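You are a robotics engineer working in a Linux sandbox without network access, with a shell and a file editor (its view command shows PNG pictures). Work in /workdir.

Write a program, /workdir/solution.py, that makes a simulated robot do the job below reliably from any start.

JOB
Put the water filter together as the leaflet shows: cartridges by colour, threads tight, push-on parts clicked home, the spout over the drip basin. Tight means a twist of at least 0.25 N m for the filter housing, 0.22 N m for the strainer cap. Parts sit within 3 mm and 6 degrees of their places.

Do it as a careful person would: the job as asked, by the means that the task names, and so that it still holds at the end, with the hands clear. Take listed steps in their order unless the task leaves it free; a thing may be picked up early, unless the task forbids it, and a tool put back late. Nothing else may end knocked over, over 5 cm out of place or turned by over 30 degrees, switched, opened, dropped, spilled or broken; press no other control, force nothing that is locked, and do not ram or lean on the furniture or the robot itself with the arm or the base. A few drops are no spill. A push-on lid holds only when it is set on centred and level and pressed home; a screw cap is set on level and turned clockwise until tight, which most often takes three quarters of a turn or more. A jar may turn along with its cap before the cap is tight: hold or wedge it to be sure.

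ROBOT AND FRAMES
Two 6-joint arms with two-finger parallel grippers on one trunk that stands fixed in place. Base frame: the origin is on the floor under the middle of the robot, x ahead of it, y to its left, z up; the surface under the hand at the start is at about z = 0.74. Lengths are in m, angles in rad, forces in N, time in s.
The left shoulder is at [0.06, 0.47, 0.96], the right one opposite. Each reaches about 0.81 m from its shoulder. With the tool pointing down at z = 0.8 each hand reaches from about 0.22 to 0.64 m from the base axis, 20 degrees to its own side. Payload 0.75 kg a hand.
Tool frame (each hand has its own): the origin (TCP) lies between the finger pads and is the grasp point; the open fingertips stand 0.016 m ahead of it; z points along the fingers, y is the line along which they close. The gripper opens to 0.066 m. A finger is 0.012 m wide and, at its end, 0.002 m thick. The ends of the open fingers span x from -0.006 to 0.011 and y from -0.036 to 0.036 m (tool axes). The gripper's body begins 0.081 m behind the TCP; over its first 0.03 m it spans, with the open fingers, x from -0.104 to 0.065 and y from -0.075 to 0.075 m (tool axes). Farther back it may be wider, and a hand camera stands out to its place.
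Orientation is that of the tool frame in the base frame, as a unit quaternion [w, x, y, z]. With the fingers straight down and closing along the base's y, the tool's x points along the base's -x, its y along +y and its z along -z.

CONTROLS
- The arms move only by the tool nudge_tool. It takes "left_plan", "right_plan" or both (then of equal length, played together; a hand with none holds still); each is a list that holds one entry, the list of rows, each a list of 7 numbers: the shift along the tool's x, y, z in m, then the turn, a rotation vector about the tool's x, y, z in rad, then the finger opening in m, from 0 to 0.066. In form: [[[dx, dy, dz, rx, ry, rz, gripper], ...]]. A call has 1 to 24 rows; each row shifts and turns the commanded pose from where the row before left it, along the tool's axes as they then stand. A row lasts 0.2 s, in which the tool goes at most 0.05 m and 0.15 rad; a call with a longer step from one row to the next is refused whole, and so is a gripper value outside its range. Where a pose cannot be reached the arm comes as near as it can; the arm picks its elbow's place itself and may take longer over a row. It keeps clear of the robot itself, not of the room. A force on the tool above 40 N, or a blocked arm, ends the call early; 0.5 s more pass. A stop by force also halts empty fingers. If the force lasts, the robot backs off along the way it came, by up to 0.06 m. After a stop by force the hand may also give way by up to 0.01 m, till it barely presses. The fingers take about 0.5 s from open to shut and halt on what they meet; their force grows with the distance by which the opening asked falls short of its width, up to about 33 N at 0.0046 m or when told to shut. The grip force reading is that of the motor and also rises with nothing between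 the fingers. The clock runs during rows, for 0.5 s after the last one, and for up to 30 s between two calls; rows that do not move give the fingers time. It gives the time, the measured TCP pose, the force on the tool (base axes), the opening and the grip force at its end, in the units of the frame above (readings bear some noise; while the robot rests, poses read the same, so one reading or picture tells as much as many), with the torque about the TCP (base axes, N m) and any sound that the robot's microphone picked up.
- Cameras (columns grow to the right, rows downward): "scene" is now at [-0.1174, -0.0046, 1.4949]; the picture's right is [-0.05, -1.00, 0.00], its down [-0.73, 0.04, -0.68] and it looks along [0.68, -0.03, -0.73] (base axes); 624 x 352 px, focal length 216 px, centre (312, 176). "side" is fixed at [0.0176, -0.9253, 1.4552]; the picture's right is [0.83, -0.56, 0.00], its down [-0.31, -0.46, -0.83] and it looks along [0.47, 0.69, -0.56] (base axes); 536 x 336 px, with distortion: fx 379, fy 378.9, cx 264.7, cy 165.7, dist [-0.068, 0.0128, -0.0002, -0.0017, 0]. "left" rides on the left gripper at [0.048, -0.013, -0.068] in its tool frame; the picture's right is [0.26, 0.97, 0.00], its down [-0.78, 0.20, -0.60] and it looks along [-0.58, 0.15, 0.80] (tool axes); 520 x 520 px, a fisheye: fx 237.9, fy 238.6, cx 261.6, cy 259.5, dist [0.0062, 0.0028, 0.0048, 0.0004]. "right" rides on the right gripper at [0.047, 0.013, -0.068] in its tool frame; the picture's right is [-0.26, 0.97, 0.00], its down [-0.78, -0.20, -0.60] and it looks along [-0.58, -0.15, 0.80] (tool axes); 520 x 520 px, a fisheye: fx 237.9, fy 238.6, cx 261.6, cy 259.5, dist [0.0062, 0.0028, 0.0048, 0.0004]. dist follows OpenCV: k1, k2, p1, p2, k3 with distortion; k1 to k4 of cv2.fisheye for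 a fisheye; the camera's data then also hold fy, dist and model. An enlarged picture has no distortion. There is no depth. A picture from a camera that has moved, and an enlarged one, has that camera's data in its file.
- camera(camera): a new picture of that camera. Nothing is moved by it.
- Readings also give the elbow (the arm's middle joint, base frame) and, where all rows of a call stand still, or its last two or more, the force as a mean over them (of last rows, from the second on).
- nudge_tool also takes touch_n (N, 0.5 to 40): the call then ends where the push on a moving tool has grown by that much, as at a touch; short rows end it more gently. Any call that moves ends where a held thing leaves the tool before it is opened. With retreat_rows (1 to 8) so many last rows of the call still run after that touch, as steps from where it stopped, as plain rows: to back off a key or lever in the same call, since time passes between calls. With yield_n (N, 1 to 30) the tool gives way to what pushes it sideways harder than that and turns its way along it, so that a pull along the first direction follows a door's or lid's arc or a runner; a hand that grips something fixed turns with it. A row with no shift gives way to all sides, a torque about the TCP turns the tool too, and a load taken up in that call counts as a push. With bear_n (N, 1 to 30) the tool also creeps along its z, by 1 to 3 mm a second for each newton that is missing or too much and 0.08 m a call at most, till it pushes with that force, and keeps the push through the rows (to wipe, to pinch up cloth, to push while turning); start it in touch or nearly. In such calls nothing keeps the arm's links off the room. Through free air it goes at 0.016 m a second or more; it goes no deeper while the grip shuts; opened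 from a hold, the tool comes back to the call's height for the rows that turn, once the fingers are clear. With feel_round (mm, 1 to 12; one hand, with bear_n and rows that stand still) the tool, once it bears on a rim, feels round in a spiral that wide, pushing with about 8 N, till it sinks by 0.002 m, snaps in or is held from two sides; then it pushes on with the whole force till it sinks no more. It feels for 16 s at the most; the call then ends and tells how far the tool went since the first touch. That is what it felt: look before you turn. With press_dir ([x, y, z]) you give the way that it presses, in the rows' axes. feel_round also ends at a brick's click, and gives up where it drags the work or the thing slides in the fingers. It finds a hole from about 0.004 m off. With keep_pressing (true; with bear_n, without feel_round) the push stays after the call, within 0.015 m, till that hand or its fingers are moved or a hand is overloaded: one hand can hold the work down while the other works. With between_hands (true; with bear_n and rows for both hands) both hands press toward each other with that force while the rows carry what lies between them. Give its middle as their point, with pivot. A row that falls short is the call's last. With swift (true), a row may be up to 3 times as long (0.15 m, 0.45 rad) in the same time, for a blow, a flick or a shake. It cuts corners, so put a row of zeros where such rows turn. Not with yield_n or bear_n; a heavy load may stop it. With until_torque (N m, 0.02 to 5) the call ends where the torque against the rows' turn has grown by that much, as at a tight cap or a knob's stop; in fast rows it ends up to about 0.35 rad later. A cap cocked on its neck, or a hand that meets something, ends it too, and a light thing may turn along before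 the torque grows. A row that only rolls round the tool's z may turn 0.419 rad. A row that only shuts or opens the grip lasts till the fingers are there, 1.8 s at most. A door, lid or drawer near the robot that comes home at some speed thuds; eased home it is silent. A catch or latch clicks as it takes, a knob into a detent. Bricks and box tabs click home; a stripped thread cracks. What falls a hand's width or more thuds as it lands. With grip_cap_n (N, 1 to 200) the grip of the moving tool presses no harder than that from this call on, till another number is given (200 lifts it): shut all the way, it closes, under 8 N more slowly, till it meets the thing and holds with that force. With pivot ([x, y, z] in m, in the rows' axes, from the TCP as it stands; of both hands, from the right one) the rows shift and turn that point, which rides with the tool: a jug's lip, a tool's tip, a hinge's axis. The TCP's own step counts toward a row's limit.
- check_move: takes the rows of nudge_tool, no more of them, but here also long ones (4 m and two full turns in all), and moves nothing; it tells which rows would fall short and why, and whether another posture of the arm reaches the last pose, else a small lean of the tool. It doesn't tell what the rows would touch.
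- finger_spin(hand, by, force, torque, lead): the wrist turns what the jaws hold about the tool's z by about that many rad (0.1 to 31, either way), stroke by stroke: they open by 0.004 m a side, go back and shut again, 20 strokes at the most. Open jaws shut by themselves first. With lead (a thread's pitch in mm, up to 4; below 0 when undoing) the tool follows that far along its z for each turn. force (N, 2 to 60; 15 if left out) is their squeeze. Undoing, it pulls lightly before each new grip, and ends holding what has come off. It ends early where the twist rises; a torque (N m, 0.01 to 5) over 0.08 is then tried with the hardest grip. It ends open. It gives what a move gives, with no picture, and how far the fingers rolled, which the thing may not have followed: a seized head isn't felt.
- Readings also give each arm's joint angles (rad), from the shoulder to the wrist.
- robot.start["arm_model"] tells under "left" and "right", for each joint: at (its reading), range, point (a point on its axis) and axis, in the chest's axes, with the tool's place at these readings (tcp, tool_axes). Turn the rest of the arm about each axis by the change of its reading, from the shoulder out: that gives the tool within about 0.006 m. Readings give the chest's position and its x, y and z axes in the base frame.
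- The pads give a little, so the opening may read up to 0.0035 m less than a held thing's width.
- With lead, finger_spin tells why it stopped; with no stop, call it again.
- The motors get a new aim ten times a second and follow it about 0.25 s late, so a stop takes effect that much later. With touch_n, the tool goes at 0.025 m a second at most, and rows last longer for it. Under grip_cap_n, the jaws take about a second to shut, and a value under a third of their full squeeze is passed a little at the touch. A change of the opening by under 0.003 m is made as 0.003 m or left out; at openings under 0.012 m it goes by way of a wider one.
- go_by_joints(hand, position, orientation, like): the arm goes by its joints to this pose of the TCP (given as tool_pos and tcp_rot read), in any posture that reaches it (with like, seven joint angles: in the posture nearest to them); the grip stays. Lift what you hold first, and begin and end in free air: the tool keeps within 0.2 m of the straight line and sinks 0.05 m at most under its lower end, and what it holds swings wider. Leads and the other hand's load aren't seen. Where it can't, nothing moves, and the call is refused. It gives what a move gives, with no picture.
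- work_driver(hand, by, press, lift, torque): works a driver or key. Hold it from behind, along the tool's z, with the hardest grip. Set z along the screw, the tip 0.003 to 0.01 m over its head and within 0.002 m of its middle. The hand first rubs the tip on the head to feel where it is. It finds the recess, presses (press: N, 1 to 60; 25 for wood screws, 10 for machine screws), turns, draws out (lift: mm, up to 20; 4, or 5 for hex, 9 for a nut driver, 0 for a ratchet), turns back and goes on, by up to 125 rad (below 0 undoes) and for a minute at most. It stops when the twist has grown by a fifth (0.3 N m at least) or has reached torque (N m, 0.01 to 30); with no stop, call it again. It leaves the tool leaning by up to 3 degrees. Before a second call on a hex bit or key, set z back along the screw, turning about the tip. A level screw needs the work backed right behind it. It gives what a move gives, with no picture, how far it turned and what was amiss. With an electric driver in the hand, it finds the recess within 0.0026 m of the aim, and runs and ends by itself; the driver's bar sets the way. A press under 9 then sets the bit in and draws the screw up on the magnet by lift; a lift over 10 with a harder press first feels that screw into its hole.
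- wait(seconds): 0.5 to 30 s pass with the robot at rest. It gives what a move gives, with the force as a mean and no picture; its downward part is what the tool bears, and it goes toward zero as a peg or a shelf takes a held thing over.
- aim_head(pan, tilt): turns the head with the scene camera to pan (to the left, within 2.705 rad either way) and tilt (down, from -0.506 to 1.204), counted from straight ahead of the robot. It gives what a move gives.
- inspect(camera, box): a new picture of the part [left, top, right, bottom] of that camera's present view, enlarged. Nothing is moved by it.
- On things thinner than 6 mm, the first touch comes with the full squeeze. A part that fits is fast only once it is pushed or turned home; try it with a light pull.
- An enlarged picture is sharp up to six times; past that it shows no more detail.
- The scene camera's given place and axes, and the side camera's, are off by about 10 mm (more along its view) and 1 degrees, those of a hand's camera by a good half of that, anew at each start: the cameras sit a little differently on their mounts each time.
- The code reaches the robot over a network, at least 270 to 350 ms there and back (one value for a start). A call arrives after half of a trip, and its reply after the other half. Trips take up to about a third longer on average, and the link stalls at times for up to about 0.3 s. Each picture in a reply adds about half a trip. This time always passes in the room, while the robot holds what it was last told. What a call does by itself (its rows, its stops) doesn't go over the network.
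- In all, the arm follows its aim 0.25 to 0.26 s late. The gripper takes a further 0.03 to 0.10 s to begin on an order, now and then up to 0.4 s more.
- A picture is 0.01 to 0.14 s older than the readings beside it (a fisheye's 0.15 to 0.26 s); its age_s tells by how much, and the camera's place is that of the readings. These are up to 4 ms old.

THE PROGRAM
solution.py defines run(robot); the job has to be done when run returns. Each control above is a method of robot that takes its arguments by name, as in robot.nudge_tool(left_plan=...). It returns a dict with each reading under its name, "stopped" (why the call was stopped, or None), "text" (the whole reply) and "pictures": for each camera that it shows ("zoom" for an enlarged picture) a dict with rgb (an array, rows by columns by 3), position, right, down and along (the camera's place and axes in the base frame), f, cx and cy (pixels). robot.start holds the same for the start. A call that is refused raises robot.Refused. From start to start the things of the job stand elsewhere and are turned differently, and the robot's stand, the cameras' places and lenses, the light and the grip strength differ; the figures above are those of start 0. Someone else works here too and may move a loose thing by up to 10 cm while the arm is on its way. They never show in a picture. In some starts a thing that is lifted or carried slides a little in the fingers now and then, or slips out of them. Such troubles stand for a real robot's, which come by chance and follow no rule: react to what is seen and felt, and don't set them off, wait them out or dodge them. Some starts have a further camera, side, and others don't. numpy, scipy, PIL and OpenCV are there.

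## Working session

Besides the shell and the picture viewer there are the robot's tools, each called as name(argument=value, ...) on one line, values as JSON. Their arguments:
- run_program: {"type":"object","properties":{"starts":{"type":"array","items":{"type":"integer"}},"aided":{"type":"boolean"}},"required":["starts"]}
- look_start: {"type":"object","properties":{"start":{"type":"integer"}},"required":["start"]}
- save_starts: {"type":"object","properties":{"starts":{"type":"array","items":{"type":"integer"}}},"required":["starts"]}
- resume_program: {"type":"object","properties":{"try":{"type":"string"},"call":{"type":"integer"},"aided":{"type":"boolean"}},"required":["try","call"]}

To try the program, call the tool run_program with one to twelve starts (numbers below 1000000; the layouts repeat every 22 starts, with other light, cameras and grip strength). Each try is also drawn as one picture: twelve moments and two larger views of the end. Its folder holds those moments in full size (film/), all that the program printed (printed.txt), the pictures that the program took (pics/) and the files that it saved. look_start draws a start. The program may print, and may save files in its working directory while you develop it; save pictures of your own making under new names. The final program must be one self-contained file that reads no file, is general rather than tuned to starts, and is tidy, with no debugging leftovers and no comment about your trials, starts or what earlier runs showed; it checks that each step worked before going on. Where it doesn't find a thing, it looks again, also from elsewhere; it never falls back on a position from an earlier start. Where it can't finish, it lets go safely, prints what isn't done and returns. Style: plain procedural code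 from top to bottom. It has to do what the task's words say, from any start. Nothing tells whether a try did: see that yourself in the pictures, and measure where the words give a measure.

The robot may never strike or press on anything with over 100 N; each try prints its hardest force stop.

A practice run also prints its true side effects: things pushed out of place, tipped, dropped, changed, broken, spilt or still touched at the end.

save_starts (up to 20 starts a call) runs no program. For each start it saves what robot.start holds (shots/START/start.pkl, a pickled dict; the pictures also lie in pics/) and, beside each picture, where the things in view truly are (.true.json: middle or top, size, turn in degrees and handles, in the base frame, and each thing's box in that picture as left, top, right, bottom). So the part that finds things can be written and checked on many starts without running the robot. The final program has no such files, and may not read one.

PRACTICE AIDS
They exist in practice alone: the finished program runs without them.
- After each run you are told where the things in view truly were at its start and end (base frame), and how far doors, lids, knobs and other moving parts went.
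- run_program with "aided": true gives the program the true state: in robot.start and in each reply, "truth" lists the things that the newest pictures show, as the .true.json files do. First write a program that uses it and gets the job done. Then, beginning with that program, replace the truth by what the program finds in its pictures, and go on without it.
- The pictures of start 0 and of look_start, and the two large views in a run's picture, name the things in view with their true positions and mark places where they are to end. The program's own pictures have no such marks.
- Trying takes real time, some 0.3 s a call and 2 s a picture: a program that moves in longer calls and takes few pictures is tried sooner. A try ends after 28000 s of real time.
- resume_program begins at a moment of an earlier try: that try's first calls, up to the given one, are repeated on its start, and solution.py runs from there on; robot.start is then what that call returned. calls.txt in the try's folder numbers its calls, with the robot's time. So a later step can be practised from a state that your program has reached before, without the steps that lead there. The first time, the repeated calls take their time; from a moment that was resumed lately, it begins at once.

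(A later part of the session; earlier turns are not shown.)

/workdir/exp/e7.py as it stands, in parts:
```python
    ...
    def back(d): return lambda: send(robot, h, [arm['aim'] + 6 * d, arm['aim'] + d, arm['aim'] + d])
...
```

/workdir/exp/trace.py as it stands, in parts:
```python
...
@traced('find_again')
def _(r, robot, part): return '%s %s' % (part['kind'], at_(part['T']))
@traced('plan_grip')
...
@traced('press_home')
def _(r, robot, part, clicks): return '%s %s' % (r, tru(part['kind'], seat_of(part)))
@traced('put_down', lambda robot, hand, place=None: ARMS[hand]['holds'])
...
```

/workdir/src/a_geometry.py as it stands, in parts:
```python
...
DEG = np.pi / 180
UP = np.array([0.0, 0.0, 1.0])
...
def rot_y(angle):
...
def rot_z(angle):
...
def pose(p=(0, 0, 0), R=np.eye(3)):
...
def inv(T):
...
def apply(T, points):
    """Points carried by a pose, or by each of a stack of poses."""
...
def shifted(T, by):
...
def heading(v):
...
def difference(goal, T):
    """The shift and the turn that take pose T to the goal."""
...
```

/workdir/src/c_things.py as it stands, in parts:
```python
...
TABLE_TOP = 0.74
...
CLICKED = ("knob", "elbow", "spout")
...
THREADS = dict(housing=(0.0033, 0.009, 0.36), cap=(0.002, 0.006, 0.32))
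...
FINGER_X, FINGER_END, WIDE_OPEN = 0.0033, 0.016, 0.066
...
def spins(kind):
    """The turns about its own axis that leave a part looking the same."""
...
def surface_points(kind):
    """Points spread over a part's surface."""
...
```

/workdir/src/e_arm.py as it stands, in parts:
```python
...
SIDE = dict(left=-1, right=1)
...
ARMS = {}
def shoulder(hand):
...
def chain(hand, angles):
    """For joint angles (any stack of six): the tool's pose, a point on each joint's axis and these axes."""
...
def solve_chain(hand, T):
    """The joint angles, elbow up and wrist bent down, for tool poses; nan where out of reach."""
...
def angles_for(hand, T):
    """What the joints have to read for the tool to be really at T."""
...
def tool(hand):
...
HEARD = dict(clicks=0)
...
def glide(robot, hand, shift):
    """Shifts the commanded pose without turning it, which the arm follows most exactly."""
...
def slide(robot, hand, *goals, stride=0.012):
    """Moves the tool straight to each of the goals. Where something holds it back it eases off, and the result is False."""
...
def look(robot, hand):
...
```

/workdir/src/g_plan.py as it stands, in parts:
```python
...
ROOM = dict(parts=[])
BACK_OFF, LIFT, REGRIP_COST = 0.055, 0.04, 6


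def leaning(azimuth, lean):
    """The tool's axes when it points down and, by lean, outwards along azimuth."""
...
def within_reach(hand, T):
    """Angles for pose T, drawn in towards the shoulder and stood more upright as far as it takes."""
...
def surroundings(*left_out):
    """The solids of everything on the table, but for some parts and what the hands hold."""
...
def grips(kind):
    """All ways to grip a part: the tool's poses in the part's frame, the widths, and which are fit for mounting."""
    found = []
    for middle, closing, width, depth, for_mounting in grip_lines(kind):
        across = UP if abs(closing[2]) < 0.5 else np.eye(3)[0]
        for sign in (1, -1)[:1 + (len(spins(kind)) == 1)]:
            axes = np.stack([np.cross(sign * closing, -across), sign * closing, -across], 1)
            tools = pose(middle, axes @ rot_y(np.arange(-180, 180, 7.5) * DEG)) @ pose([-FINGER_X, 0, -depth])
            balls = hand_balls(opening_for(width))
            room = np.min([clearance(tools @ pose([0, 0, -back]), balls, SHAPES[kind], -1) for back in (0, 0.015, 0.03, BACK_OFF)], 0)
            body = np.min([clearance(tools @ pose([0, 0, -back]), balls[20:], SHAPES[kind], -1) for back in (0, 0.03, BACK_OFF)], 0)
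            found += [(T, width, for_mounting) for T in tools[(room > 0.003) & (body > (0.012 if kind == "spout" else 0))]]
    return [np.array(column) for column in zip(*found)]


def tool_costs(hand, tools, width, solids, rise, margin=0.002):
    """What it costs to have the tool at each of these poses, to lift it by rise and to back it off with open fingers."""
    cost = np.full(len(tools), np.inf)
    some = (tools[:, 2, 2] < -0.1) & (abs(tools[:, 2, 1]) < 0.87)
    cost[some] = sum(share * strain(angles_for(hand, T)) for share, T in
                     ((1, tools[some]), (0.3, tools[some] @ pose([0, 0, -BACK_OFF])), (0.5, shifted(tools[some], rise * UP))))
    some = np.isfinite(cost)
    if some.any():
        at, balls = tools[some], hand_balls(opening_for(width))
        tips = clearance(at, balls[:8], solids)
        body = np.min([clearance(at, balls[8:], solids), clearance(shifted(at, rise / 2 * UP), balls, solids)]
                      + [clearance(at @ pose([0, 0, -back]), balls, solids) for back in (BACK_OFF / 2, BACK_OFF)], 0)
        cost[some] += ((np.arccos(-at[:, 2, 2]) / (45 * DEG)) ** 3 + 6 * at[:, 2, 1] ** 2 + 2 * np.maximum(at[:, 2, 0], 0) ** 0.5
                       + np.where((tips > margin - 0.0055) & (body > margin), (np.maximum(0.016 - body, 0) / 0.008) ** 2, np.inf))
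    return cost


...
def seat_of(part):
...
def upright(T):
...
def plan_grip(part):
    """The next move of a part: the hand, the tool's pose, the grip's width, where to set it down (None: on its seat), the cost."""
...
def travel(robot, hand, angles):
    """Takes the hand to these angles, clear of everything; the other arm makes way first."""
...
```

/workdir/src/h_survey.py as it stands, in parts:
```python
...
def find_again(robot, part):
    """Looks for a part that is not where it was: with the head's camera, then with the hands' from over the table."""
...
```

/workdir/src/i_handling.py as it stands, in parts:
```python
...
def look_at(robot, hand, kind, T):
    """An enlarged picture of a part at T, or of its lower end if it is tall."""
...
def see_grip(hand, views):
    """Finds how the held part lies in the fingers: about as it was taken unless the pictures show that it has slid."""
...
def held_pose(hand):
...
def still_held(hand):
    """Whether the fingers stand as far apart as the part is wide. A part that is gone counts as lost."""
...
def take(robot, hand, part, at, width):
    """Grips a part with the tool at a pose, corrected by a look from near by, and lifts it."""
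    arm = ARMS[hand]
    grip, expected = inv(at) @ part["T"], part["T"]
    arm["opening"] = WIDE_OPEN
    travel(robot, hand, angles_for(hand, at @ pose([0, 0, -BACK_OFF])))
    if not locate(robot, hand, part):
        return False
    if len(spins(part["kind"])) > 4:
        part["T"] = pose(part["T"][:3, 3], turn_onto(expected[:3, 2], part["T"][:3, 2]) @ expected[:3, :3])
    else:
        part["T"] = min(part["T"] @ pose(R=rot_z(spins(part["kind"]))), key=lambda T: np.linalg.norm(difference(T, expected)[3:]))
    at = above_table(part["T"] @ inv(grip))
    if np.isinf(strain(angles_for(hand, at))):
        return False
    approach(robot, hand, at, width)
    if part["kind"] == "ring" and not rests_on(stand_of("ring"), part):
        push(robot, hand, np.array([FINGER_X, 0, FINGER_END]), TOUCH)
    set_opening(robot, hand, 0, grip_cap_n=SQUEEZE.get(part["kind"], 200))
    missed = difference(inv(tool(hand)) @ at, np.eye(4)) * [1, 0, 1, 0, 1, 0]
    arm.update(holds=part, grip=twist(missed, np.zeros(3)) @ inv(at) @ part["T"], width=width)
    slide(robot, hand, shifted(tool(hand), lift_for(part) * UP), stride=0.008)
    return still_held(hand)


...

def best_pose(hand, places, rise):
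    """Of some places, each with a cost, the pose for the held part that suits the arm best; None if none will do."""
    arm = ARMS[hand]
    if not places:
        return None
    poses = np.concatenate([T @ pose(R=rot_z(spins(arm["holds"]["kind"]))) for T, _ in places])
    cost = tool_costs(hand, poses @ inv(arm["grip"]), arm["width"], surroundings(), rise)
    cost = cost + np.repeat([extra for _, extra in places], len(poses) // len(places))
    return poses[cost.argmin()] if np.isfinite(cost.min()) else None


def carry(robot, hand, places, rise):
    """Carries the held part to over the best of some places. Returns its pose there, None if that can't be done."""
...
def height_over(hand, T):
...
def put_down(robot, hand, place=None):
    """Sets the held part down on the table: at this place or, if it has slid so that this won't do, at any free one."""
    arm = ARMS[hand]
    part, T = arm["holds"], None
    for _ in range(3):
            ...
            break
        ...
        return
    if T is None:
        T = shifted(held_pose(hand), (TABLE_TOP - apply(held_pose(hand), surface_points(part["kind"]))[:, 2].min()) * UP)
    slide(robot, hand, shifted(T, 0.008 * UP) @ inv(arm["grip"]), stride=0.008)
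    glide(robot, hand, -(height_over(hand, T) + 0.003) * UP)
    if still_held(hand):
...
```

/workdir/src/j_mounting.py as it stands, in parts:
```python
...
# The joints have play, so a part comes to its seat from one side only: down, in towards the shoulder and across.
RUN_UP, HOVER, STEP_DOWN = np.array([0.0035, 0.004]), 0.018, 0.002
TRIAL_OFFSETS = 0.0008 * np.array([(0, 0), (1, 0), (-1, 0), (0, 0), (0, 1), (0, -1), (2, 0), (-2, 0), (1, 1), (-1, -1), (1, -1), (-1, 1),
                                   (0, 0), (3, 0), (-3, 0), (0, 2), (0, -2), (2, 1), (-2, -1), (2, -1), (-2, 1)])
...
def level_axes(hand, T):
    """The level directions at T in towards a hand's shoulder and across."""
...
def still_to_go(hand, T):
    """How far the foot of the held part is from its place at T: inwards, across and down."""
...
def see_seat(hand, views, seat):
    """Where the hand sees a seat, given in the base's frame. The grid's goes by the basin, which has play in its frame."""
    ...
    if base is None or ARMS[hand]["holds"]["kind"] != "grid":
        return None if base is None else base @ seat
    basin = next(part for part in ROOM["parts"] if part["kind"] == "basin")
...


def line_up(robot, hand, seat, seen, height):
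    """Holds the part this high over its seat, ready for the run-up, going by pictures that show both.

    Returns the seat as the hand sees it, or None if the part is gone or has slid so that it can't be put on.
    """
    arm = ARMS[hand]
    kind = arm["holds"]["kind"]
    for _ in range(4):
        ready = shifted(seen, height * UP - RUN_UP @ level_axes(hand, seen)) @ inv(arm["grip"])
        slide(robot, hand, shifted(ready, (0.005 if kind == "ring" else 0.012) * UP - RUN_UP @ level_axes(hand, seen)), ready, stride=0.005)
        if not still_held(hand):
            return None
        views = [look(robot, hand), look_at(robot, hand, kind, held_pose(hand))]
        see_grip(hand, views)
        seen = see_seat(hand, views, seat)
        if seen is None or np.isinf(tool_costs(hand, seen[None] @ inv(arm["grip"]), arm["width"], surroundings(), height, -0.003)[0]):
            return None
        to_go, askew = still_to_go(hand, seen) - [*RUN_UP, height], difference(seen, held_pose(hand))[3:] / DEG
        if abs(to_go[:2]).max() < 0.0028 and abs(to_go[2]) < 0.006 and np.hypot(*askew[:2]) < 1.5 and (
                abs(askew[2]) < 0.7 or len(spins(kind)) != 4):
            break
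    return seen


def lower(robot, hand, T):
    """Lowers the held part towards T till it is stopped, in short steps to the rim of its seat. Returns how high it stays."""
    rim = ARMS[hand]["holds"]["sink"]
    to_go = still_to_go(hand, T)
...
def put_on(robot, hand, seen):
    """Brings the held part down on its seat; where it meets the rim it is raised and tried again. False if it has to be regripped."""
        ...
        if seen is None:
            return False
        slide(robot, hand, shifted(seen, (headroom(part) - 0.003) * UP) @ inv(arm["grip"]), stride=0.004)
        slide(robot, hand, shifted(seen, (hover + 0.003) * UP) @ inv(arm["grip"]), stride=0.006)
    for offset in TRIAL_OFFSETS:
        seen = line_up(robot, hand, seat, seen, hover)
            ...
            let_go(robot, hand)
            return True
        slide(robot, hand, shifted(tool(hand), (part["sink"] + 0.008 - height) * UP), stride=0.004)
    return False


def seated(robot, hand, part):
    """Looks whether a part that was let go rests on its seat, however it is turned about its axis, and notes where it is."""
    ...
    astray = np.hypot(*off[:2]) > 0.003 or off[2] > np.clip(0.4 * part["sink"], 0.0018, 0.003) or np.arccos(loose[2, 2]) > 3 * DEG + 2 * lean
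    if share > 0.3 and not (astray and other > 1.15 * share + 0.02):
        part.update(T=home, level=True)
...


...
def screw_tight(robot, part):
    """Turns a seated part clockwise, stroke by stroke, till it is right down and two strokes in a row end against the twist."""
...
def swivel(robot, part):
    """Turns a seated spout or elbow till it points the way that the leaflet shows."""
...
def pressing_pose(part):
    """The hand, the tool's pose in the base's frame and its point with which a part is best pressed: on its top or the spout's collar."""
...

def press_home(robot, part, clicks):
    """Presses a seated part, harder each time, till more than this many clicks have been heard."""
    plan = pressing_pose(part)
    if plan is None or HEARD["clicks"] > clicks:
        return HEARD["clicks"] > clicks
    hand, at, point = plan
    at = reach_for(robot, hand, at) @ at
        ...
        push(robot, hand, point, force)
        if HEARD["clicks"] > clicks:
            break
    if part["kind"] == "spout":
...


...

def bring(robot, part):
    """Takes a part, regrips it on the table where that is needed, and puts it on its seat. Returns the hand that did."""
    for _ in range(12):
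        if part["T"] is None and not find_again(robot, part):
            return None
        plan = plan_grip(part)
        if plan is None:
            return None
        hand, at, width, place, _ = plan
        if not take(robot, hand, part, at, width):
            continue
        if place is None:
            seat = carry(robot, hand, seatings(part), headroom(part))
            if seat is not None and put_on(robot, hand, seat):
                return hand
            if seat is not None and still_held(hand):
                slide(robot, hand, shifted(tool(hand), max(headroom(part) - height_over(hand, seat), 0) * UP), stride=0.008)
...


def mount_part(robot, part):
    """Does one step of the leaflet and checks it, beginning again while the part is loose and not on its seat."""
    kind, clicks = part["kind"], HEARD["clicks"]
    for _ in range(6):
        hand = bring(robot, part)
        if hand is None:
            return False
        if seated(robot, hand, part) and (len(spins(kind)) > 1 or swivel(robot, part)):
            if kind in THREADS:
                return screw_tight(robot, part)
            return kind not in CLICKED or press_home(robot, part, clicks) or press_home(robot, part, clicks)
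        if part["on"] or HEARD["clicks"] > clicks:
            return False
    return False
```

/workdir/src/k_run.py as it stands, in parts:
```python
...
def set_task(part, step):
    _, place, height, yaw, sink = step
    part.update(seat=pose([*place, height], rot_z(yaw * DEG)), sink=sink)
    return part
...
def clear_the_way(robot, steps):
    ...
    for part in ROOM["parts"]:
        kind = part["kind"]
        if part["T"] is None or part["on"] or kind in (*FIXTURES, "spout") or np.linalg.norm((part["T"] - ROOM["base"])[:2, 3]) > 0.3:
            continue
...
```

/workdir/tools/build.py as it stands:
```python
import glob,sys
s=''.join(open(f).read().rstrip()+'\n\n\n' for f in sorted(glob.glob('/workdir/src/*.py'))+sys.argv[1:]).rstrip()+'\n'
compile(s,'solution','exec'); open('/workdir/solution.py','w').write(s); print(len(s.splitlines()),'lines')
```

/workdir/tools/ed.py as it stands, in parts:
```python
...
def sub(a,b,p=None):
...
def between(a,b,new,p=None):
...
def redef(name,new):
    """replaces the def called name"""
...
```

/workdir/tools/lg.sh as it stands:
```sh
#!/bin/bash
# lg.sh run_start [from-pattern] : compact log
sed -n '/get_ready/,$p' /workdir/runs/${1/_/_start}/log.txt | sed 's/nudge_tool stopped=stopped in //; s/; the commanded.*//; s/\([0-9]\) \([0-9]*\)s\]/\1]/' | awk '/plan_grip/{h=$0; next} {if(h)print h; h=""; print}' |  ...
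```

```bash
cd /workdir; cat > /tmp/e.py <<'E'
exec(open('/workdir/tools/ed.py').read())
redef('strain','''
def strain(angles, lenient=False):
    """How awkward postures are; infinite where the arm cannot take them. Plans keep a margin that a lenient check gives up."""
    _, _, elbow, forearm, wrist, roll = np.moveaxis(angles, -1, 0)
    fine = ((angles > LOWEST - lenient * SPARE) & (angles < HIGHEST + lenient * SPARE)).all(-1)
    cost = (np.maximum(1 - elbow, 0) / 0.35) ** 2 + (np.maximum(0.55 - wrist, 0) / 0.22) ** 2 + (forearm / 1.8) ** 2 + (roll / 2.8) ** 4
    return np.where(fine, cost, np.inf)
''')
sub('''BACK_OFF, LIFT, REGRIP_COST = 0.055, 0.04, 6
''','''BACK_OFF, LIFT, REGRIP_COST = 0.055, 0.04, 6
LOWEST, HIGHEST = np.array([-2.9, -1.7, 0.52, -2.7, 0.22, -2.9]), np.array([2.9, 1.185, 2.95, 2.7, 2.08, 2.9])
SPARE = np.array([0, 0.025, 0.15, 0.25, 0.1, 0.1])
''')
sub('''def tool_costs(hand, tools, width, solids, rise, margin=0.002):''','''def tool_costs(hand, tools, width, solids, rise, lenient=False):''')
sub('''    cost = np.full(len(tools), np.inf)
    some = (tools[:, 2, 2] < -0.1) & (abs(tools[:, 2, 1]) < 0.87)
    cost[some] = sum(share * strain(angles_for(hand, T)) for''','''    cost, margin = np.full(len(tools), np.inf), -0.003 if lenient else 0.002
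    some = (tools[:, 2, 2] < -0.1) & (abs(tools[:, 2, 1]) < 0.87)
    cost[some] = sum(share * strain(angles_for(hand, T), lenient) for''')
sub("surroundings(), height, -0.003)[0]","surroundings(), height, True)[0]")
sub("if np.isinf(strain(angles_for(hand, at))):","if np.isinf(strain(angles_for(hand, at), True)):")
redef('best_pose','''
def best_pose(hand, places, rise):
    """Of some places, each with a cost, the pose for the held part that suits the arm best; None if none will do."""
    arm = ARMS[hand]
    poses = [(T @ pose(R=rot_z(spin)), extra) for T, extra in places for spin in spins(arm["holds"]["kind"])]
    for lenient in (False, True) if poses else ():
        tools = np.array([T for T, _ in poses]) @ inv(arm["grip"])
        cost = tool_costs(hand, tools, arm["width"], surroundings(), rise, lenient) + [extra for _, extra in poses]
        if np.isfinite(cost.min()):
            return poses[cost.argmin()][0]
    return None
''')
sub('''            tools = pose(middle, axes @ rot_y(np.arange(-180, 180, 7.5) * DEG)) @ pose([-FINGER_X, 0, -depth])
''','''            leans = np.arange(-180, 180, 7.5) * DEG
            to_low_corner = np.clip(leans / (15 * DEG), -1, 1)[:, None] * [0.004 * (kind == "ring"), 0, 0]
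            tools = pose(middle, axes @ rot_y(leans)) @ pose([-FINGER_X, 0, -depth] - SGN * to_low_corner)
''')
between('RUN_UP, HOVER, STEP_DOWN =','TRIAL_OFFSETS','RUN_UP, HOVER, STEP_DOWN = np.array([0.002, 0.004]), 0.018, 0.002\n')
redef('line_up','''
def line_up(robot, hand, seat, seen, height):
    """Holds the part this high over its seat, ready for the run-up, going by pictures that show both.

    Returns the seat as the hand sees it, or None if the part is gone or has slid so that it can't be put on.
    """
    arm = ARMS[hand]
    kind = arm["holds"]["kind"]
    rise = 0.006 if kind == "ring" else 0.014
    for _ in range(4):
        ready = shifted(seen, height * UP - RUN_UP @ level_axes(hand, seen)) @ inv(arm["grip"])
        above = shifted(ready, rise * UP - [0.12 * rise, 0.004] @ level_axes(hand, seen))
        if height_over(hand, seen) < height - 0.004:
            slide(robot, hand, shifted(tool(hand), (above - tool(hand))[2, 3] * UP), stride=0.005)
        slide(robot, hand, above, ready, stride=0.004)
        if not still_held(hand):
            return None
        views = [look(robot, hand), look_at(robot, hand, kind, held_pose(hand))]
        see_grip(hand, views)
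        seen = see_seat(hand, views, seat)
        if seen is None or np.isinf(tool_costs(hand, seen[None] @ inv(arm["grip"]), arm["width"], surroundings(), height, True)[0]):
            return None
        to_go, askew = still_to_go(hand, seen) - [*RUN_UP, height], difference(seen, held_pose(hand))[3:] / DEG
        if (abs(to_go) < [0.002, 0.0035, 0.006]).all() and np.hypot(*askew[:2]) < 1.5 and (abs(askew[2]) < 0.7 or len(spins(kind)) != 4):
            break
    return seen
''')
redef('lower','''
def inward_share(hand, inward):
    """How far the tool can go inwards for each unit that it sinks without the shoulder having to turn back."""
    still, down, across = solve_chain(hand, shifted(chain(hand, ARMS[hand]["aim"])[0], 0.001 * np.array([0 * UP, -UP, inward])))[:, 1]
    return (down - still) / max(still - across, down - still)


def lower(robot, hand, T):
    """Lowers the held part towards T till it is stopped, in short steps to the rim of its seat. Returns how high it stays."""
    rim, axes = ARMS[hand]["holds"]["sink"], level_axes(hand, T)
    to_go, owed = still_to_go(hand, T), 0
    while to_go[2] > max(rim - 0.005, -0.003) and owed < 0.005:
        most = np.array([0.9 * inward_share(hand, axes[0]), 0.65]) * STEP_DOWN * (to_go[2] > rim + 0.001)
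        glide(robot, hand, np.clip(0.7 * to_go[:2], 0, most) * (to_go[:2] > 0.00015) @ axes - STEP_DOWN * UP)
        if not still_held(hand):
            return np.inf
        sunk, to_go = to_go[2] - still_to_go(hand, T)[2], still_to_go(hand, T)
        owed = max(owed + STEP_DOWN * (0.4 if to_go[2] > rim + 0.003 else 1) - sunk, 0)
    if owed < 0.005 and to_go[2] > -0.002:
        glide(robot, hand, -(to_go[2] + 0.004 - owed) * UP)
    return still_to_go(hand, T)[2] if still_held(hand) else np.inf
''')
sub('''        slide(robot, hand, shifted(seen, (hover + 0.003) * UP) @ inv(arm["grip"]), stride=0.006)
''','''        slide(robot, hand, shifted(seen, (hover + 0.01) * UP) @ inv(arm["grip"]), stride=0.006)
''')
sub('''        slide(robot, hand, shifted(tool(hand), (part["sink"] + 0.008 - height) * UP), stride=0.004)
''','')
sub('''        if part["T"] is None and not find_again(robot, part):
            return None
        plan = plan_grip(part)''','''        if part["T"] is None and not find_again(robot, part):
            return None
        if np.linalg.norm((part["T"] - seat_of(part))[:3, 3]) < 0.012 and upright(part["T"]):
            hand = look_over(robot, part)
            if seated(robot, hand, part):
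                return hand
            if part["T"] is None:
                continue
        plan = plan_grip(part)''')
sub('''            if seat is not None and put_on(robot, hand, seat):
                return hand
            if seat is not None and still_held(hand):''','''            if seat is not None and put_on(robot, hand, seat) and seated(robot, hand, part):
                return hand
            if seat is not None and still_held(hand):''')
sub('''    for _ in range(12):
        if part["T"] is None and not find_again''','''    for _ in range(20):
        if part["T"] is None and not find_again''')
sub('''def bring(robot, part):
    """Takes a part, regrips it on the table where that is needed, and puts it on its seat. Returns the hand that did."""''','''def look_over(robot, part):
    """Brings the nearer hand to where its camera has a good view of a part's seat. Returns that hand."""
    middle = seat_of(part)[:3, 3]
    hand = min(SIDE, key=lambda side: np.linalg.norm(shoulder(side) - middle))
    at = pose(middle + surface_points(part["kind"])[:, 2].max() * UP, leaning(heading(middle - shoulder(hand)), 20 * DEG))
    ARMS[hand]["opening"] = WIDE_OPEN
    travel(robot, hand, within_reach(hand, at @ pose([0, 0, -0.08])))
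    return hand


def bring(robot, part):
    """Takes a part, regrips it on the table where that is needed, and puts it on its seat. True once it is seen to be there."""''')
s=open('/workdir/src/j_mounting.py').read()
i=s.index('def bring(');j=s.index('def mount_part(')
b=s[i:j].replace('return None','return False').replace('return hand','return True').replace('''            hand = look_over(robot, part)
            if seated(robot, hand, part):''','''            if seated(robot, look_over(robot, part), part):''')
open('/workdir/src/j_mounting.py','w').write(s[:i]+b+s[j:])
redef('mount_part','''
def mount_part(robot, part):
    """Does one step of the leaflet and checks it, beginning again if the part comes off its seat while it is swivelled."""
    kind, clicks = part["kind"], HEARD["clicks"]
    for _ in range(4):
        if not bring(robot, part):
            return False
        if kind in THREADS:
            return screw_tight(robot, part)
        if len(spins(kind)) > 1 or swivel(robot, part):
            return kind not in CLICKED or press_home(robot, part, clicks) or press_home(robot, part, clicks)
        if part["on"]:
            return False
    return False
''')
sub('''    if T is None:
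        T = shifted(held_pose(hand), (TABLE_TOP - apply(held_pose(hand), surface_points(part["kind"]))[:, 2].min()) * UP)
''','''    if T is None:
        T = arm["taken_at"] @ arm["grip"]
        travel(robot, hand, angles_for(hand, shifted(arm["taken_at"], LIFT * UP)))
''')
sub('''@ part["T"], width=width)
    slide(robot, hand, shifted(tool(hand), lift_for''','''@ part["T"], width=width, taken_at=tool(hand))
    slide(robot, hand, shifted(tool(hand), lift_for''')
E
python3 /tmp/e.py && cat > /tmp/t.py <<'E'
exec(open('/workdir/tools/dev.py').read())
for SGN in (1,-1):
    grips.cache_clear()
    tools,w,_=grips('ring')
    for T in tools:
        lean=np.arccos(-T[2,2])/DEG
        if abs(lean-15)<1:
            c=apply(T,[(FINGER_X+x,0,FINGER_END) for x in (-0.006,0.006)])
            print(SGN,lean,c*1e3)
E
python3 /tmp/t.py
```

```text
1 14.999999999999995 [[ 2.5789  0.     -1.8972]
 [-9.0122  0.     -5.003 ]]
1 14.999999999999995 [[ 9.0122  0.     -5.003 ]
 [-2.5789  0.     -1.8972]]
-1 14.999999999999995 [[10.3063  0.      0.1734]
 [-1.2848  0.     -2.9325]]
-1 14.999999999999995 [[  1.2848   0.      -2.9325]
 [-10.3063   0.       0.1734]]
```

```bash
cd /workdir; cat > /tmp/e.py <<'E'
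exec(open('/workdir/tools/ed.py').read())
sub('[0.004 * (kind == "ring"), 0, 0]','[0.003 * (kind == "ring"), 0, 0]')
sub('pose([-FINGER_X, 0, -depth] - SGN * to_low_corner)','pose([-FINGER_X, 0, -depth] + to_low_corner)')
sub('sink=sink)','sink=sink, clicks=HEARD["clicks"])')
sub('''def seated(robot, hand, part):''','''def clicked(part):
    return part["kind"] in CLICKED and HEARD["clicks"] > part["clicks"]


def seated(robot, hand, part):''')
sub('''    if share > 0.3 and not (astray and other > 1.15 * share + 0.02):''','''    if clicked(part) or share > 0.3 and not (astray and other > 1.15 * share + 0.02):''')
sub('''def press_home(robot, part, clicks):
    """Presses a seated part, harder each time, till more than this many clicks have been heard."""
    plan = pressing_pose(part)
    if plan is None or HEARD["clicks"] > clicks:
        return HEARD["clicks"] > clicks
''','''def press_home(robot, part):
    """Presses a seated part, harder each time, till it is heard to click."""
    plan = pressing_pose(part)
    if plan is None or clicked(part):
        return clicked(part)
''')
sub('''        if HEARD["clicks"] > clicks:
            break''','''        if clicked(part):
            break''')
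sub('''    return HEARD["clicks"] > clicks
''','''    return clicked(part)
''')
sub('''    kind, clicks = part["kind"], HEARD["clicks"]
''','''    kind = part["kind"]
''')
sub('press_home(robot, part, clicks) or press_home(robot, part, clicks)','press_home(robot, part) or press_home(robot, part)')
sub("def _(r, robot, part, clicks):","def _(r, robot, part):",'/workdir/exp/trace.py')
E
python3 /tmp/e.py && python3 tools/build.py exp/devlog.py exp/trace.py
```

```text
2280 lines
```

run_program(starts=[69,70,73,77], aided=true)

```text
start 69: the program ran to its end; ended at 2058 s after 1143 calls; force stops 0; side effects: none; picture: runs/023_start69/film.png
truly, at the start (base frame, m): seal ring middle [0.411, -0.27, 0.759], turned -76.0 degrees; sediment cartridge middle [0.55, 0.274, 0.784], turned 157.0 degrees; seal ring middle [0.43, -0.346, 0.759], turned -76.0 degrees; carbon cartridge middle [0.625, 0.35, 0.784], turned -113.0 degrees; seal ring middle [0.448, -0.422, 0.759], turned -76.0 degrees; membrane cartridge middle [0.439, 0.263, 0.784], turned -28.0 degrees; gauze strainer middle [0.516, 0.335, 0.756], turned -102.0 degrees; drip basin middle [0.593, -0.346, 0.75], turned -97.0 degrees; drip grid middle [0.592, -0.249, 0.75], turned -71.0 degrees; filter housing middle [0.334, 0.231, 0.769], turned -104.0 degrees; filter housing middle [0.489, 0.454, 0.769], turned -82.0 degrees; filter housing middle [0.396, 0.402, 0.769], turned -107.0 degrees; strainer cap middle [0.389, -0.059, 0.754], turned 96.0 degrees; inlet elbow middle [0.685, 0.413, 0.75], turned -56.0 degrees; tap knob middle [0.734, -0.447, 0.751], turned 155.0 degrees; swan-neck spout middle [0.689, -0.336, 0.835], turned 9.0 degrees
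truly, at the end (base frame, m): seal ring middle [0.557, 0.116, 0.776], turned 57.0 degrees; sediment cartridge middle [0.558, 0.116, 0.833], turned 148.0 degrees; seal ring middle [0.559, -0.053, 0.776], turned -14.0 degrees; carbon cartridge middle [0.558, 0.031, 0.833], turned -122.0 degrees; seal ring middle [0.559, 0.032, 0.776], turned 173.0 degrees; membrane cartridge middle [0.558, -0.054, 0.833], turned 83.0 degrees; drip basin middle [0.489, -0.15, 0.784], turned -180.0 degrees; drip grid middle [0.489, -0.15, 0.795], turned -90.0 degrees; filter housing middle [0.558, 0.031, 0.843], turned 120.0 degrees; filter housing middle [0.558, 0.116, 0.844], turned -164.0 degrees; filter housing middle [0.559, -0.054, 0.843], turned 147.0 degrees; strainer cap middle [0.472, 0.056, 0.797], turned 111.0 degrees; inlet elbow middle [0.472, 0.141, 0.792], turned -86.0 degrees; tap knob middle [0.473, -0.054, 0.785], turned -165.0 degrees; swan-neck spout middle [0.689, -0.336, 0.835], turned 9.0 degrees; simmer ring middle [0.31, 0.88, 0.756], turned -90.0 degrees
Not done: spout

start 70: the program ran to its end; ended at 1366 s after 744 calls; force stops 2, the hardest at 48 N; side effects: none; picture: runs/023_start70/film.png
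truly, at the start (base frame, m): seal ring middle [0.439, -0.321, 0.759], turned -82.0 degrees; sediment cartridge middle [0.57, 0.278, 0.784], turned -72.0 degrees; seal ring middle [0.45, -0.398, 0.759], turned -82.0 degrees; carbon cartridge middle [0.52, 0.416, 0.784], turned -36.0 degrees; seal ring middle [0.46, -0.475, 0.759], turned -82.0 degrees; membrane cartridge middle [0.505, 0.322, 0.784], turned 68.0 degrees; gauze strainer middle [0.476, 0.48, 0.756], turned 62.0 degrees; drip basin middle [0.56, -0.3, 0.75], turned -73.0 degrees; drip grid middle [0.621, -0.47, 0.75], turned 43.0 degrees; filter housing middle [0.366, 0.008, 0.769], turned 18.0 degrees; filter housing middle [0.723, 0.356, 0.769], turned -72.0 degrees; filter housing middle [0.293, 0.096, 0.769], turned 157.0 degrees; strainer cap middle [0.323, 0.301, 0.754], turned 135.0 degrees; inlet elbow middle [0.583, 0.212, 0.75], turned 50.0 degrees; tap knob middle [0.308, -0.177, 0.751], turned -136.0 degrees; swan-neck spout middle [0.759, -0.325, 0.835], turned -24.0 degrees
truly, at the end (base frame, m): seal ring middle [0.467, 0.069, 0.776], turned -4.0 degrees; sediment cartridge middle [0.394, 0.224, 0.833], turned -98.0 degrees; seal ring middle [0.432, 0.146, 0.776], turned 166.0 degrees; carbon cartridge middle [0.43, 0.147, 0.833], turned -81.0 degrees; seal ring middle [0.395, 0.223, 0.776], turned 107.0 degrees; membrane cartridge middle [0.465, 0.069, 0.833], turned 31.0 degrees; gauze strainer middle [0.476, 0.48, 0.756], turned 62.0 degrees; drip basin middle [0.56, -0.3, 0.75], turned -73.0 degrees; drip grid middle [0.621, -0.47, 0.75], turned 43.0 degrees; filter housing middle [0.43, 0.146, 0.843], turned -139.0 degrees; filter housing middle [0.723, 0.356, 0.769],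 turned -72.0 degrees; filter housing middle [0.202, 0.143, 0.768], turned 0.0 degrees; strainer cap middle [0.323, 0.301, 0.754], turned 135.0 degrees; inlet elbow middle [0.583, 0.212, 0.75], turned 50.0 degrees; tap knob middle [0.308, -0.177, 0.751], turned -136.0 degrees; swan-neck spout middle [0.759, -0.325, 0.835], turned -24.0 degrees
solution.py:1093: RuntimeWarning: invalid value encountered in arccos
  cost[some] += ((np.arccos(-at[:, 2, 2]) / (45 * DEG)) ** 3 + 6 * at[:, 2, 1] ** 2 + 2 * np.maximum(at[:, 2, 0], 0) ** 0.5
Not done: housing, housing, gauze, cap, knob, elbow, basin, grid, spout

start 73: the program ran to its end; ended at 1258 s after 629 calls; force stops 0; side effects: none; picture: runs/023_start73/film.png
truly, at the start (base frame, m): seal ring middle [0.386, -0.294, 0.759], turned -89.0 degrees; sediment cartridge middle [0.469, 0.223, 0.784], turned -74.0 degrees; seal ring middle [0.387, -0.372, 0.759], turned -89.0 degrees; carbon cartridge middle [0.699, 0.254, 0.784], turned -79.0 degrees; seal ring middle [0.388, -0.45, 0.759], turned -89.0 degrees; membrane cartridge middle [0.546, 0.261, 0.784], turned 44.0 degrees; gauze strainer middle [0.328, -0.025, 0.756], turned 50.0 degrees; drip basin middle [0.576, -0.295, 0.75], turned -107.0 degrees; drip grid middle [0.662, -0.544, 0.75], turned 174.0 degrees; filter housing middle [0.389, 0.465, 0.769], turned -169.0 degrees; filter housing middle [0.772, 0.29, 0.769], turned 95.0 degrees; filter housing middle [0.362, 0.27, 0.769], turned 90.0 degrees; strainer cap middle [0.445, 0.373, 0.754], turned -103.0 degrees; inlet elbow middle [0.663, 0.379, 0.75], turned 157.0 degrees; tap knob middle [0.519, -0.386, 0.751], turned 87.0 degrees; swan-neck spout middle [0.68, -0.324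, 0.835], turned -12.0 degrees
truly, at the end (base frame, m): seal ring middle [0.561, 0.114, 0.776], turned 3.0 degrees; sediment cartridge middle [0.561, 0.114, 0.833], turned -97.0 degrees; seal ring middle [0.559, -0.057, 0.776], turned -14.0 degrees; carbon cartridge middle [0.561, 0.029, 0.833], turned -80.0 degrees; seal ring middle [0.562, 0.028, 0.776], turned 172.0 degrees; membrane cartridge middle [0.56, -0.056, 0.833], turned 133.0 degrees; gauze strainer middle [0.328, -0.025, 0.756], turned 50.0 degrees; drip basin middle [0.576, -0.295, 0.75], turned -107.0 degrees; drip grid middle [0.662, -0.544, 0.75], turned 174.0 degrees; filter housing middle [0.561, 0.113, 0.843], turned -148.0 degrees; filter housing middle [0.837, 0.286, 0.769], turned -12.0 degrees; filter housing middle [0.561, 0.028, 0.843], turned -161.0 degrees; strainer cap middle [0.445, 0.373, 0.754], turned -103.0 degrees; inlet elbow middle [0.663, 0.379, 0.75], turned 157.0 degrees; tap knob middle [0.519, -0.386, 0.751], turned 87.0 degrees; swan-neck spout middle [0.68, -0.324, 0.835], turned -12.0 degrees
Not done: housing, gauze, cap, knob, elbow, basin, grid, spout

start 77: the program ran to its end; ended at 661 s after 336 calls; force stops 0; side effects: none; picture: runs/023_start77/film.png
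truly, at the start (base frame, m): seal ring middle [0.369, -0.173, 0.759], turned -86.0 degrees; sediment cartridge middle [0.568, 0.286, 0.784], turned -160.0 degrees; seal ring middle [0.375, -0.251, 0.759], turned -86.0 degrees; carbon cartridge middle [0.404, 0.373, 0.784], turned -114.0 degrees; seal ring middle [0.38, -0.329, 0.759], turned -86.0 degrees; membrane cartridge middle [0.629, 0.233, 0.784], turned -89.0 degrees; gauze strainer middle [0.515, 0.352, 0.756], turned 55.0 degrees; drip basin middle [0.498, -0.354, 0.75], turned -89.0 degrees; drip grid middle [0.484, -0.267, 0.75], turned -52.0 degrees; filter housing middle [0.304, 0.267, 0.769], turned 177.0 degrees; filter housing middle [0.734, 0.312, 0.769], turned -141.0 degrees; filter housing middle [0.46, 0.257, 0.769], turned 141.0 degrees; strainer cap middle [0.368, -0.066, 0.754], turned 122.0 degrees; inlet elbow middle [0.645, 0.416, 0.75], turned -41.0 degrees; tap knob middle [0.517, -0.528, 0.751], turned 1.0 degrees; swan-neck spout middle [0.687, -0.239, 0.835], turned -6.0 degrees
truly, at the end (base frame, m): seal ring middle [0.56, -0.054, 0.776], turned -39.0 degrees; sediment cartridge middle [0.559, 0.114, 0.833], turned -169.0 degrees; seal ring middle [0.56, 0.031, 0.776], turned 160.0 degrees; carbon cartridge middle [0.559, 0.03, 0.833], turned -84.0 degrees; seal ring middle [0.56, 0.115, 0.776], turned -5.0 degrees; membrane cartridge middle [0.653, -0.136, 0.758], turned -30.0 degrees; gauze strainer middle [0.515, 0.352, 0.756], turned 55.0 degrees; drip basin middle [0.498, -0.354, 0.75], turned -89.0 degrees; drip grid middle [0.484, -0.267, 0.75], turned -52.0 degrees; filter housing middle [0.304, 0.267, 0.769], turned 177.0 degrees; filter housing middle [0.734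, 0.312, 0.769], turned -141.0 degrees; filter housing middle [0.46, 0.257, 0.769], turned 141.0 degrees; strainer cap middle [0.368, -0.066, 0.754], turned 122.0 degrees; inlet elbow middle [0.645, 0.416, 0.75], turned -41.0 degrees; tap knob middle [0.517, -0.528, 0.751], turned 1.0 degrees; swan-neck spout middle [0.687, -0.24, 0.835], turned -6.0 degrees
Not done: membrane, housing, housing, housing, gauze, cap, knob, elbow, basin, grid, spout
```

```bash
cd /workdir; tools/lg.sh 023_69 150 | grep -v "plan_grip ring" | cut -c1-150
```

```text
[51] get_ready True =====
[59] take True gap 27.7 true 410 -273 799 t0 y-74
[65] put_down (270 -1 742)
[72] locate True (270 -1 742) -> (262 8 743)
[79] push 4 F (-3 5 12) moved (0.2 0.2 0.0)
[81] take True gap 28.7 true 272 0 777 t0 y6
[85] see_grip UNSEEN(0.0 0.0 0.0)(0.0 0.0 0.0)
[104] lower 15/-3 c6 0.2 of 15 from (1.7 5.5 25.6) rim (0.2 -0.5) end (-0.1 -0.7) true 558 115 776 t0 y57
[109] seated True (-0.7 -0.4 0.1) tilt 0.0 turn -140.1 true 558 115 776 t0 y57
[109] mount_part ring True =====
[120] take True gap 28.1 true 446 -422 798 t0 y-75
[125] see_grip UNSEEN(0.0 0.0 0.0)(0.0 0.0 0.0)
[144] lower 37/4 c6 0.1 of 15 from (3.2 3.1 27.8) rim (2.7 -0.2) end (1.4 -1.5) true 560 31 777 t2 y172
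[149] seated True (0.5 0.0 0.4) tilt 0.0 turn 100.0 true 560 30 776 t0 y172
[149] mount_part ring True =====
[156] take True gap 27.7 true 432 -347 800 t1 y-78
[160] see_grip UNSEEN(0.0 0.0 0.0)(0.0 0.0 0.0)
[179] lower 22/0 c6 6.7 of 15 from (2.1 4.3 22.5) rim (1.1 0.2) end (2.2 -1.4) true 560 -54 784 t16 y-15
[183] see_grip (0.9 0.0 0.1)(-0.4 17.8 0.7)
[200] lower 40/0 c11 0.9 of 15 from (2.5 2.9 23.8) rim (-0.5 -0.1) end (0.6 -1.0) true 559 -55 777 t3 y-14
[205] seated True (-0.1 -0.0 0.3) tilt 0.0 turn -79.8 true 559 -55 776 t0 y-14
[205] mount_part ring True =====
[205] plan_grip sediment (547 279 783) left w36 22/-8 via None c0.3
[236] lower 22/-4 c6 1.1 of 20 from (1.2 5.3 33.9) rim (0.8 -0.5) end (1.6 -0.0) true 559 114 833 t0 y147
[241] seated True (0.4 0.1 0.3) tilt 0.6 turn 10.0 true 559 115 833 t0 y147
[241] mount_part sediment True =====
[241] plan_grip carbon (623 355 784) left w36 30/-18 via None c1.2
[254] see_grip (-2.9 0.6 -0.2)(-0.1 -1.1 0.5)
[267] lower 29/0 c6 23.3 of 20 from (2.8 5.4 39.2) rim (-0.9 -0.4) end (2.0 -0.8) true 559 28 855 t0 y-122
[286] lower 29/1 c4 19.5 of 20 from (2.8 3.9 36.4) rim (2.9 -1.5) end (3.3 -1.1) true 559 28 852 t0 y-122
[305] lower 29/0 c4 19.7 of 20 from (1.7 5.7 39.5) rim (0.1 -0.9) end (1.8 -0.7) true 559 28 851 t0 y-122
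[324] lower 29/1 c7 19.3 of 20 from (1.1 4.6 33.1) rim (0.3 -0.3) end (2.0 -0.4) true 560 29 851 t0 y-121
[341] lower 29/0 c4 20.0 of 20 from (2.1 5.3 39.7) rim (1.8 -0.8) end (1.8 -0.8) true 559 28 852 t0 y-122
[364] lower 29/0 c4 5.5 of 20 from (3.3 4.0 43.5) rim (1.5 -1.3) end (2.4 -1.0) true 559 29 838 t0 y-121
[366] push 12 F (-6 6 12) moved (-0.6 0.8 -4.9)
[371] seated True (-0.6 0.2 0.0) tilt 0.3 turn 10.0 true 558 30 833 t0 y-121
[371] mount_part carbon True =====
[371] plan_grip membrane (434 268 784) left w36 52/-101 via None c6.5
[399] lower 52/26 c3 1.2 of 20 from (2.0 5.8 34.9) rim (0.6 -0.1) end (1.0 -0.2) true 560 -55 833 t1 y83
[404] seated True (-0.5 -0.1 0.2) tilt 1.1 turn -110.5 true 558 -55 833 t0 y83
[404] mount_part membrane True =====
[404] plan_grip housing (328 237 770)t89 left w38 44/124 via None c3.9
[435] lower 45/-18 c3 1.0 of 2 from (2.9 3.9 18.7) rim (-2.1 0.3) end (-1.6 0.3) true 559 30 852 t0 y121
[440] seated True (-1.1 1.0 0.6) tilt 0.2 turn 60.1 true 559 30 852 t0 y121
[440] widest_swing left w38 n12 45/45..45/-50
[513] screwed_down 8.7 after 96:11 96:9 96:9 96:9 96:19 96:10 96:14 96:12 96:11 96:8 96:13 81!:-64 2!:-30 base (0.6 0.9) -0.2 true 559 30 843 t0 y120
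[513] mount_part housing True =====
[513] plan_grip housing (485 460 770)t89 left w38 44/107 via None c4.2
[547] lower 45/-25 c3 1.3 of 2 from (3.1 4.5 20.3) rim (-1.6 0.0) end (-0.3 -0.4) true 559 115 852 t0 y121
[552] seated True (-0.9 0.9 0.8) tilt 0.1 turn 59.8 true 559 115 852 t0 y121
[552] widest_swing left w38 n10 15/39..15/-40
[635] screwed_down 7.9 after 79:14 79:17 79:14 79:14 79:11 79:11 79:11 79:14 79:14 79:14 79:15 79:15 79:16 56!:-70 1!:-15 base (0.0 0.9) 0.1 true 559 
[635] mount_part housing True =====
[635] plan_grip housing (391 408 770)t90 left w38 37/94 via None c5.4
[667] lower 53/15 c3 0.8 of 2 from (2.3 4.1 20.2) rim (0.6 -1.1) end (-1.2 -0.7) true 560 -54 852 t0 y148
[672] seated True (-1.0 0.3 -0.0) tilt 0.2 turn 29.5 true 559 -54 852 t0 y148
[672] widest_swing right w38 n14 44/57..45/-54
[749] screwed_down 8.2 after 111:13 112:8 111:15 111:5 111:8 111:9 111:10 112:10 111:11 111:10 111:7 14!:-44 1!:-39 base (-1.5 0.7) 0.1 true 559 -54 8
[749] mount_part housing True =====
[749] plan_grip gauze (512 340 756) left w16 14/-13 via None c0.2
[778] lower 15/5 c3 1.8 of 22 from (1.4 2.9 41.0) rim (-0.4 0.3) end (-0.8 -0.4) true 473 56 791 t5 y-116
[783] seated True (0.5 -0.1 0.0) tilt 0.9 turn 9.9 true 473 55 790 t0 y-116
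[783] mount_part gauze True =====
[783] plan_grip cap (383 -56 754) left w35 22/-1 via None c0.3
[809] lower 21/4 c3 8.3 of 7 from (1.7 5.1 26.1) rim (-0.2 -1.9) end (0.1 -1.5) true 472 54 810 t0 y115
[828] lower 22/5 c4 1.3 of 7 from (3.5 3.7 27.9) rim (-0.0 -0.5) end (0.2 0.1) true 473 55 803 t0 y123
[833] seated True (0.1 -0.1 0.4) tilt 0.0 turn -20.1 true 473 55 803 t0 y124
[833] widest_swing left w35 n16 7/88..7/-38
[893] screwed_down 6.2 after 127:11 127:12 127:31 127:59 127:46 127:24 126!:34 126:66 97!:-28 8!:-28 base (-0.6 1.9) 0.2 true 472 56 797 t0 y111
[893] mount_part cap True =====
[893] plan_grip knob (728 -446 751) right w32 29/28 via None c1.8
[923] lower 29/23 c3 0.1 of 13 from (2.2 5.7 29.2) rim (-1.1 -0.5) end (0.9 -1.5) true 472 -54 786 t0 y-166
[928] seated True (0.1 0.1 0.8) tilt 1.0 turn -39.5 true 473 -54 786 t0 y-166
[928] pressing_pose right 14/0
   [935] nudge_tool  heard=snap 
[936] push 20 F (3 4 22) moved (0.2 -0.1 -1.3)
[938] press_home True true 473 -54 785 t0 y-165
[938] mount_part knob True =====
[938] plan_grip elbow (686 415 751)t96 left w30 36/37 via None c11.4
[954] see_grip (-1.8 1.0 1.3)(2.1 -3.2 -5.0)
[971] lower 63/-55 c6 0.6 of 15 from (0.5 3.7 32.9) rim (-0.4 -1.3) end (-0.3 -2.6) true 467 136 793 t1 y3
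[976] seated True (-0.9 0.1 0.6) tilt 0.4 turn -95.1 true 467 136 793 t0 y5
[976] widest_swing left w19 n12 22/44..22/-50
[990] seated True (0.4 0.1 0.1) tilt 0.3 turn 5.3 true 473 141 793 t0 y-95
[990] widest_swing left w30 n1 15/33..15/38
[1002] seated True (0.1 0.1 0.2) tilt 0.5 turn -2.4 true 472 141 793 t0 y-86
[1002] pressing_pose left 0/39
   [1008] nudge_tool  heard=snap 
[1009] push 20 F (-3 2 20) moved (-0.2 0.2 -1.4)
[1011] press_home True true 472 141 792 t0 y-86
[1011] mount_part elbow True =====
[1011] plan_grip basin (585 -344 750) right w58 0/0 via None c0.2
[1042] lower 0/-18 c6 0.0 of 4 from (3.6 3.6 23.2) rim (-0.7 -0.3) end (0.6 -0.6) true 490 -149 784 t0 y180
[1047] seated True (-0.5 0.8 -0.3) tilt 0.1 turn 90.3 true 490 -149 784 t0 y-180
[1047] mount_part basin True =====
[1047] plan_grip grid (585 -247 751) right w12 7/11 via None c0.5
[1075] lower 8/-20 c6 5.3 of 9 from (2.9 3.4 27.9) rim (-0.1 -0.5) end (2.0 -1.1) true 488 -148 800 t11 y-88
[1079] see_grip (0.5 -0.1 -0.4)(-1.0 11.9 -1.3)
[1093] lower 19/-25 c7 7.5 of 9 from (2.2 3.7 25.3) rim (-0.6 -0.6) end (1.3 -1.4) true 487 -149 804 t1 y-89
[1111] lower 19/-24 c4 4.6 of 9 from (1.2 3.6 28.1) rim (-0.7 -1.0) end (1.9 -1.5) true 488 -149 801 t9 y-88
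[1115] see_grip (0.4 0.1 -0.4)(-0.7 8.2 -1.0)
[1132] lower 28/-26 c7 -0.2 of 9 from (2.7 4.4 27.9) rim (-0.9 -1.4) end (-0.2 -1.7) true 489 -150 796 t1 y-90
[1137] seated True (-0.6 -0.8 0.0) tilt 0.0 turn -0.1 true 489 -150 795 t0 y-90
[1137] mount_part grid True =====
[1137] plan_grip spout (679 -292 754) right w25 54/42 via None c15.8
[1141] locate False (679 -292 754) -> (602 -192 755)t92
[1141] take False gap 65.7 true 689 -336 835 t3 y9
[1141] plan_grip spout (602 -192 755)t92 NONE 5s
[1141] mount_part spout False =====
end [1143] 2057s cpu 159
```

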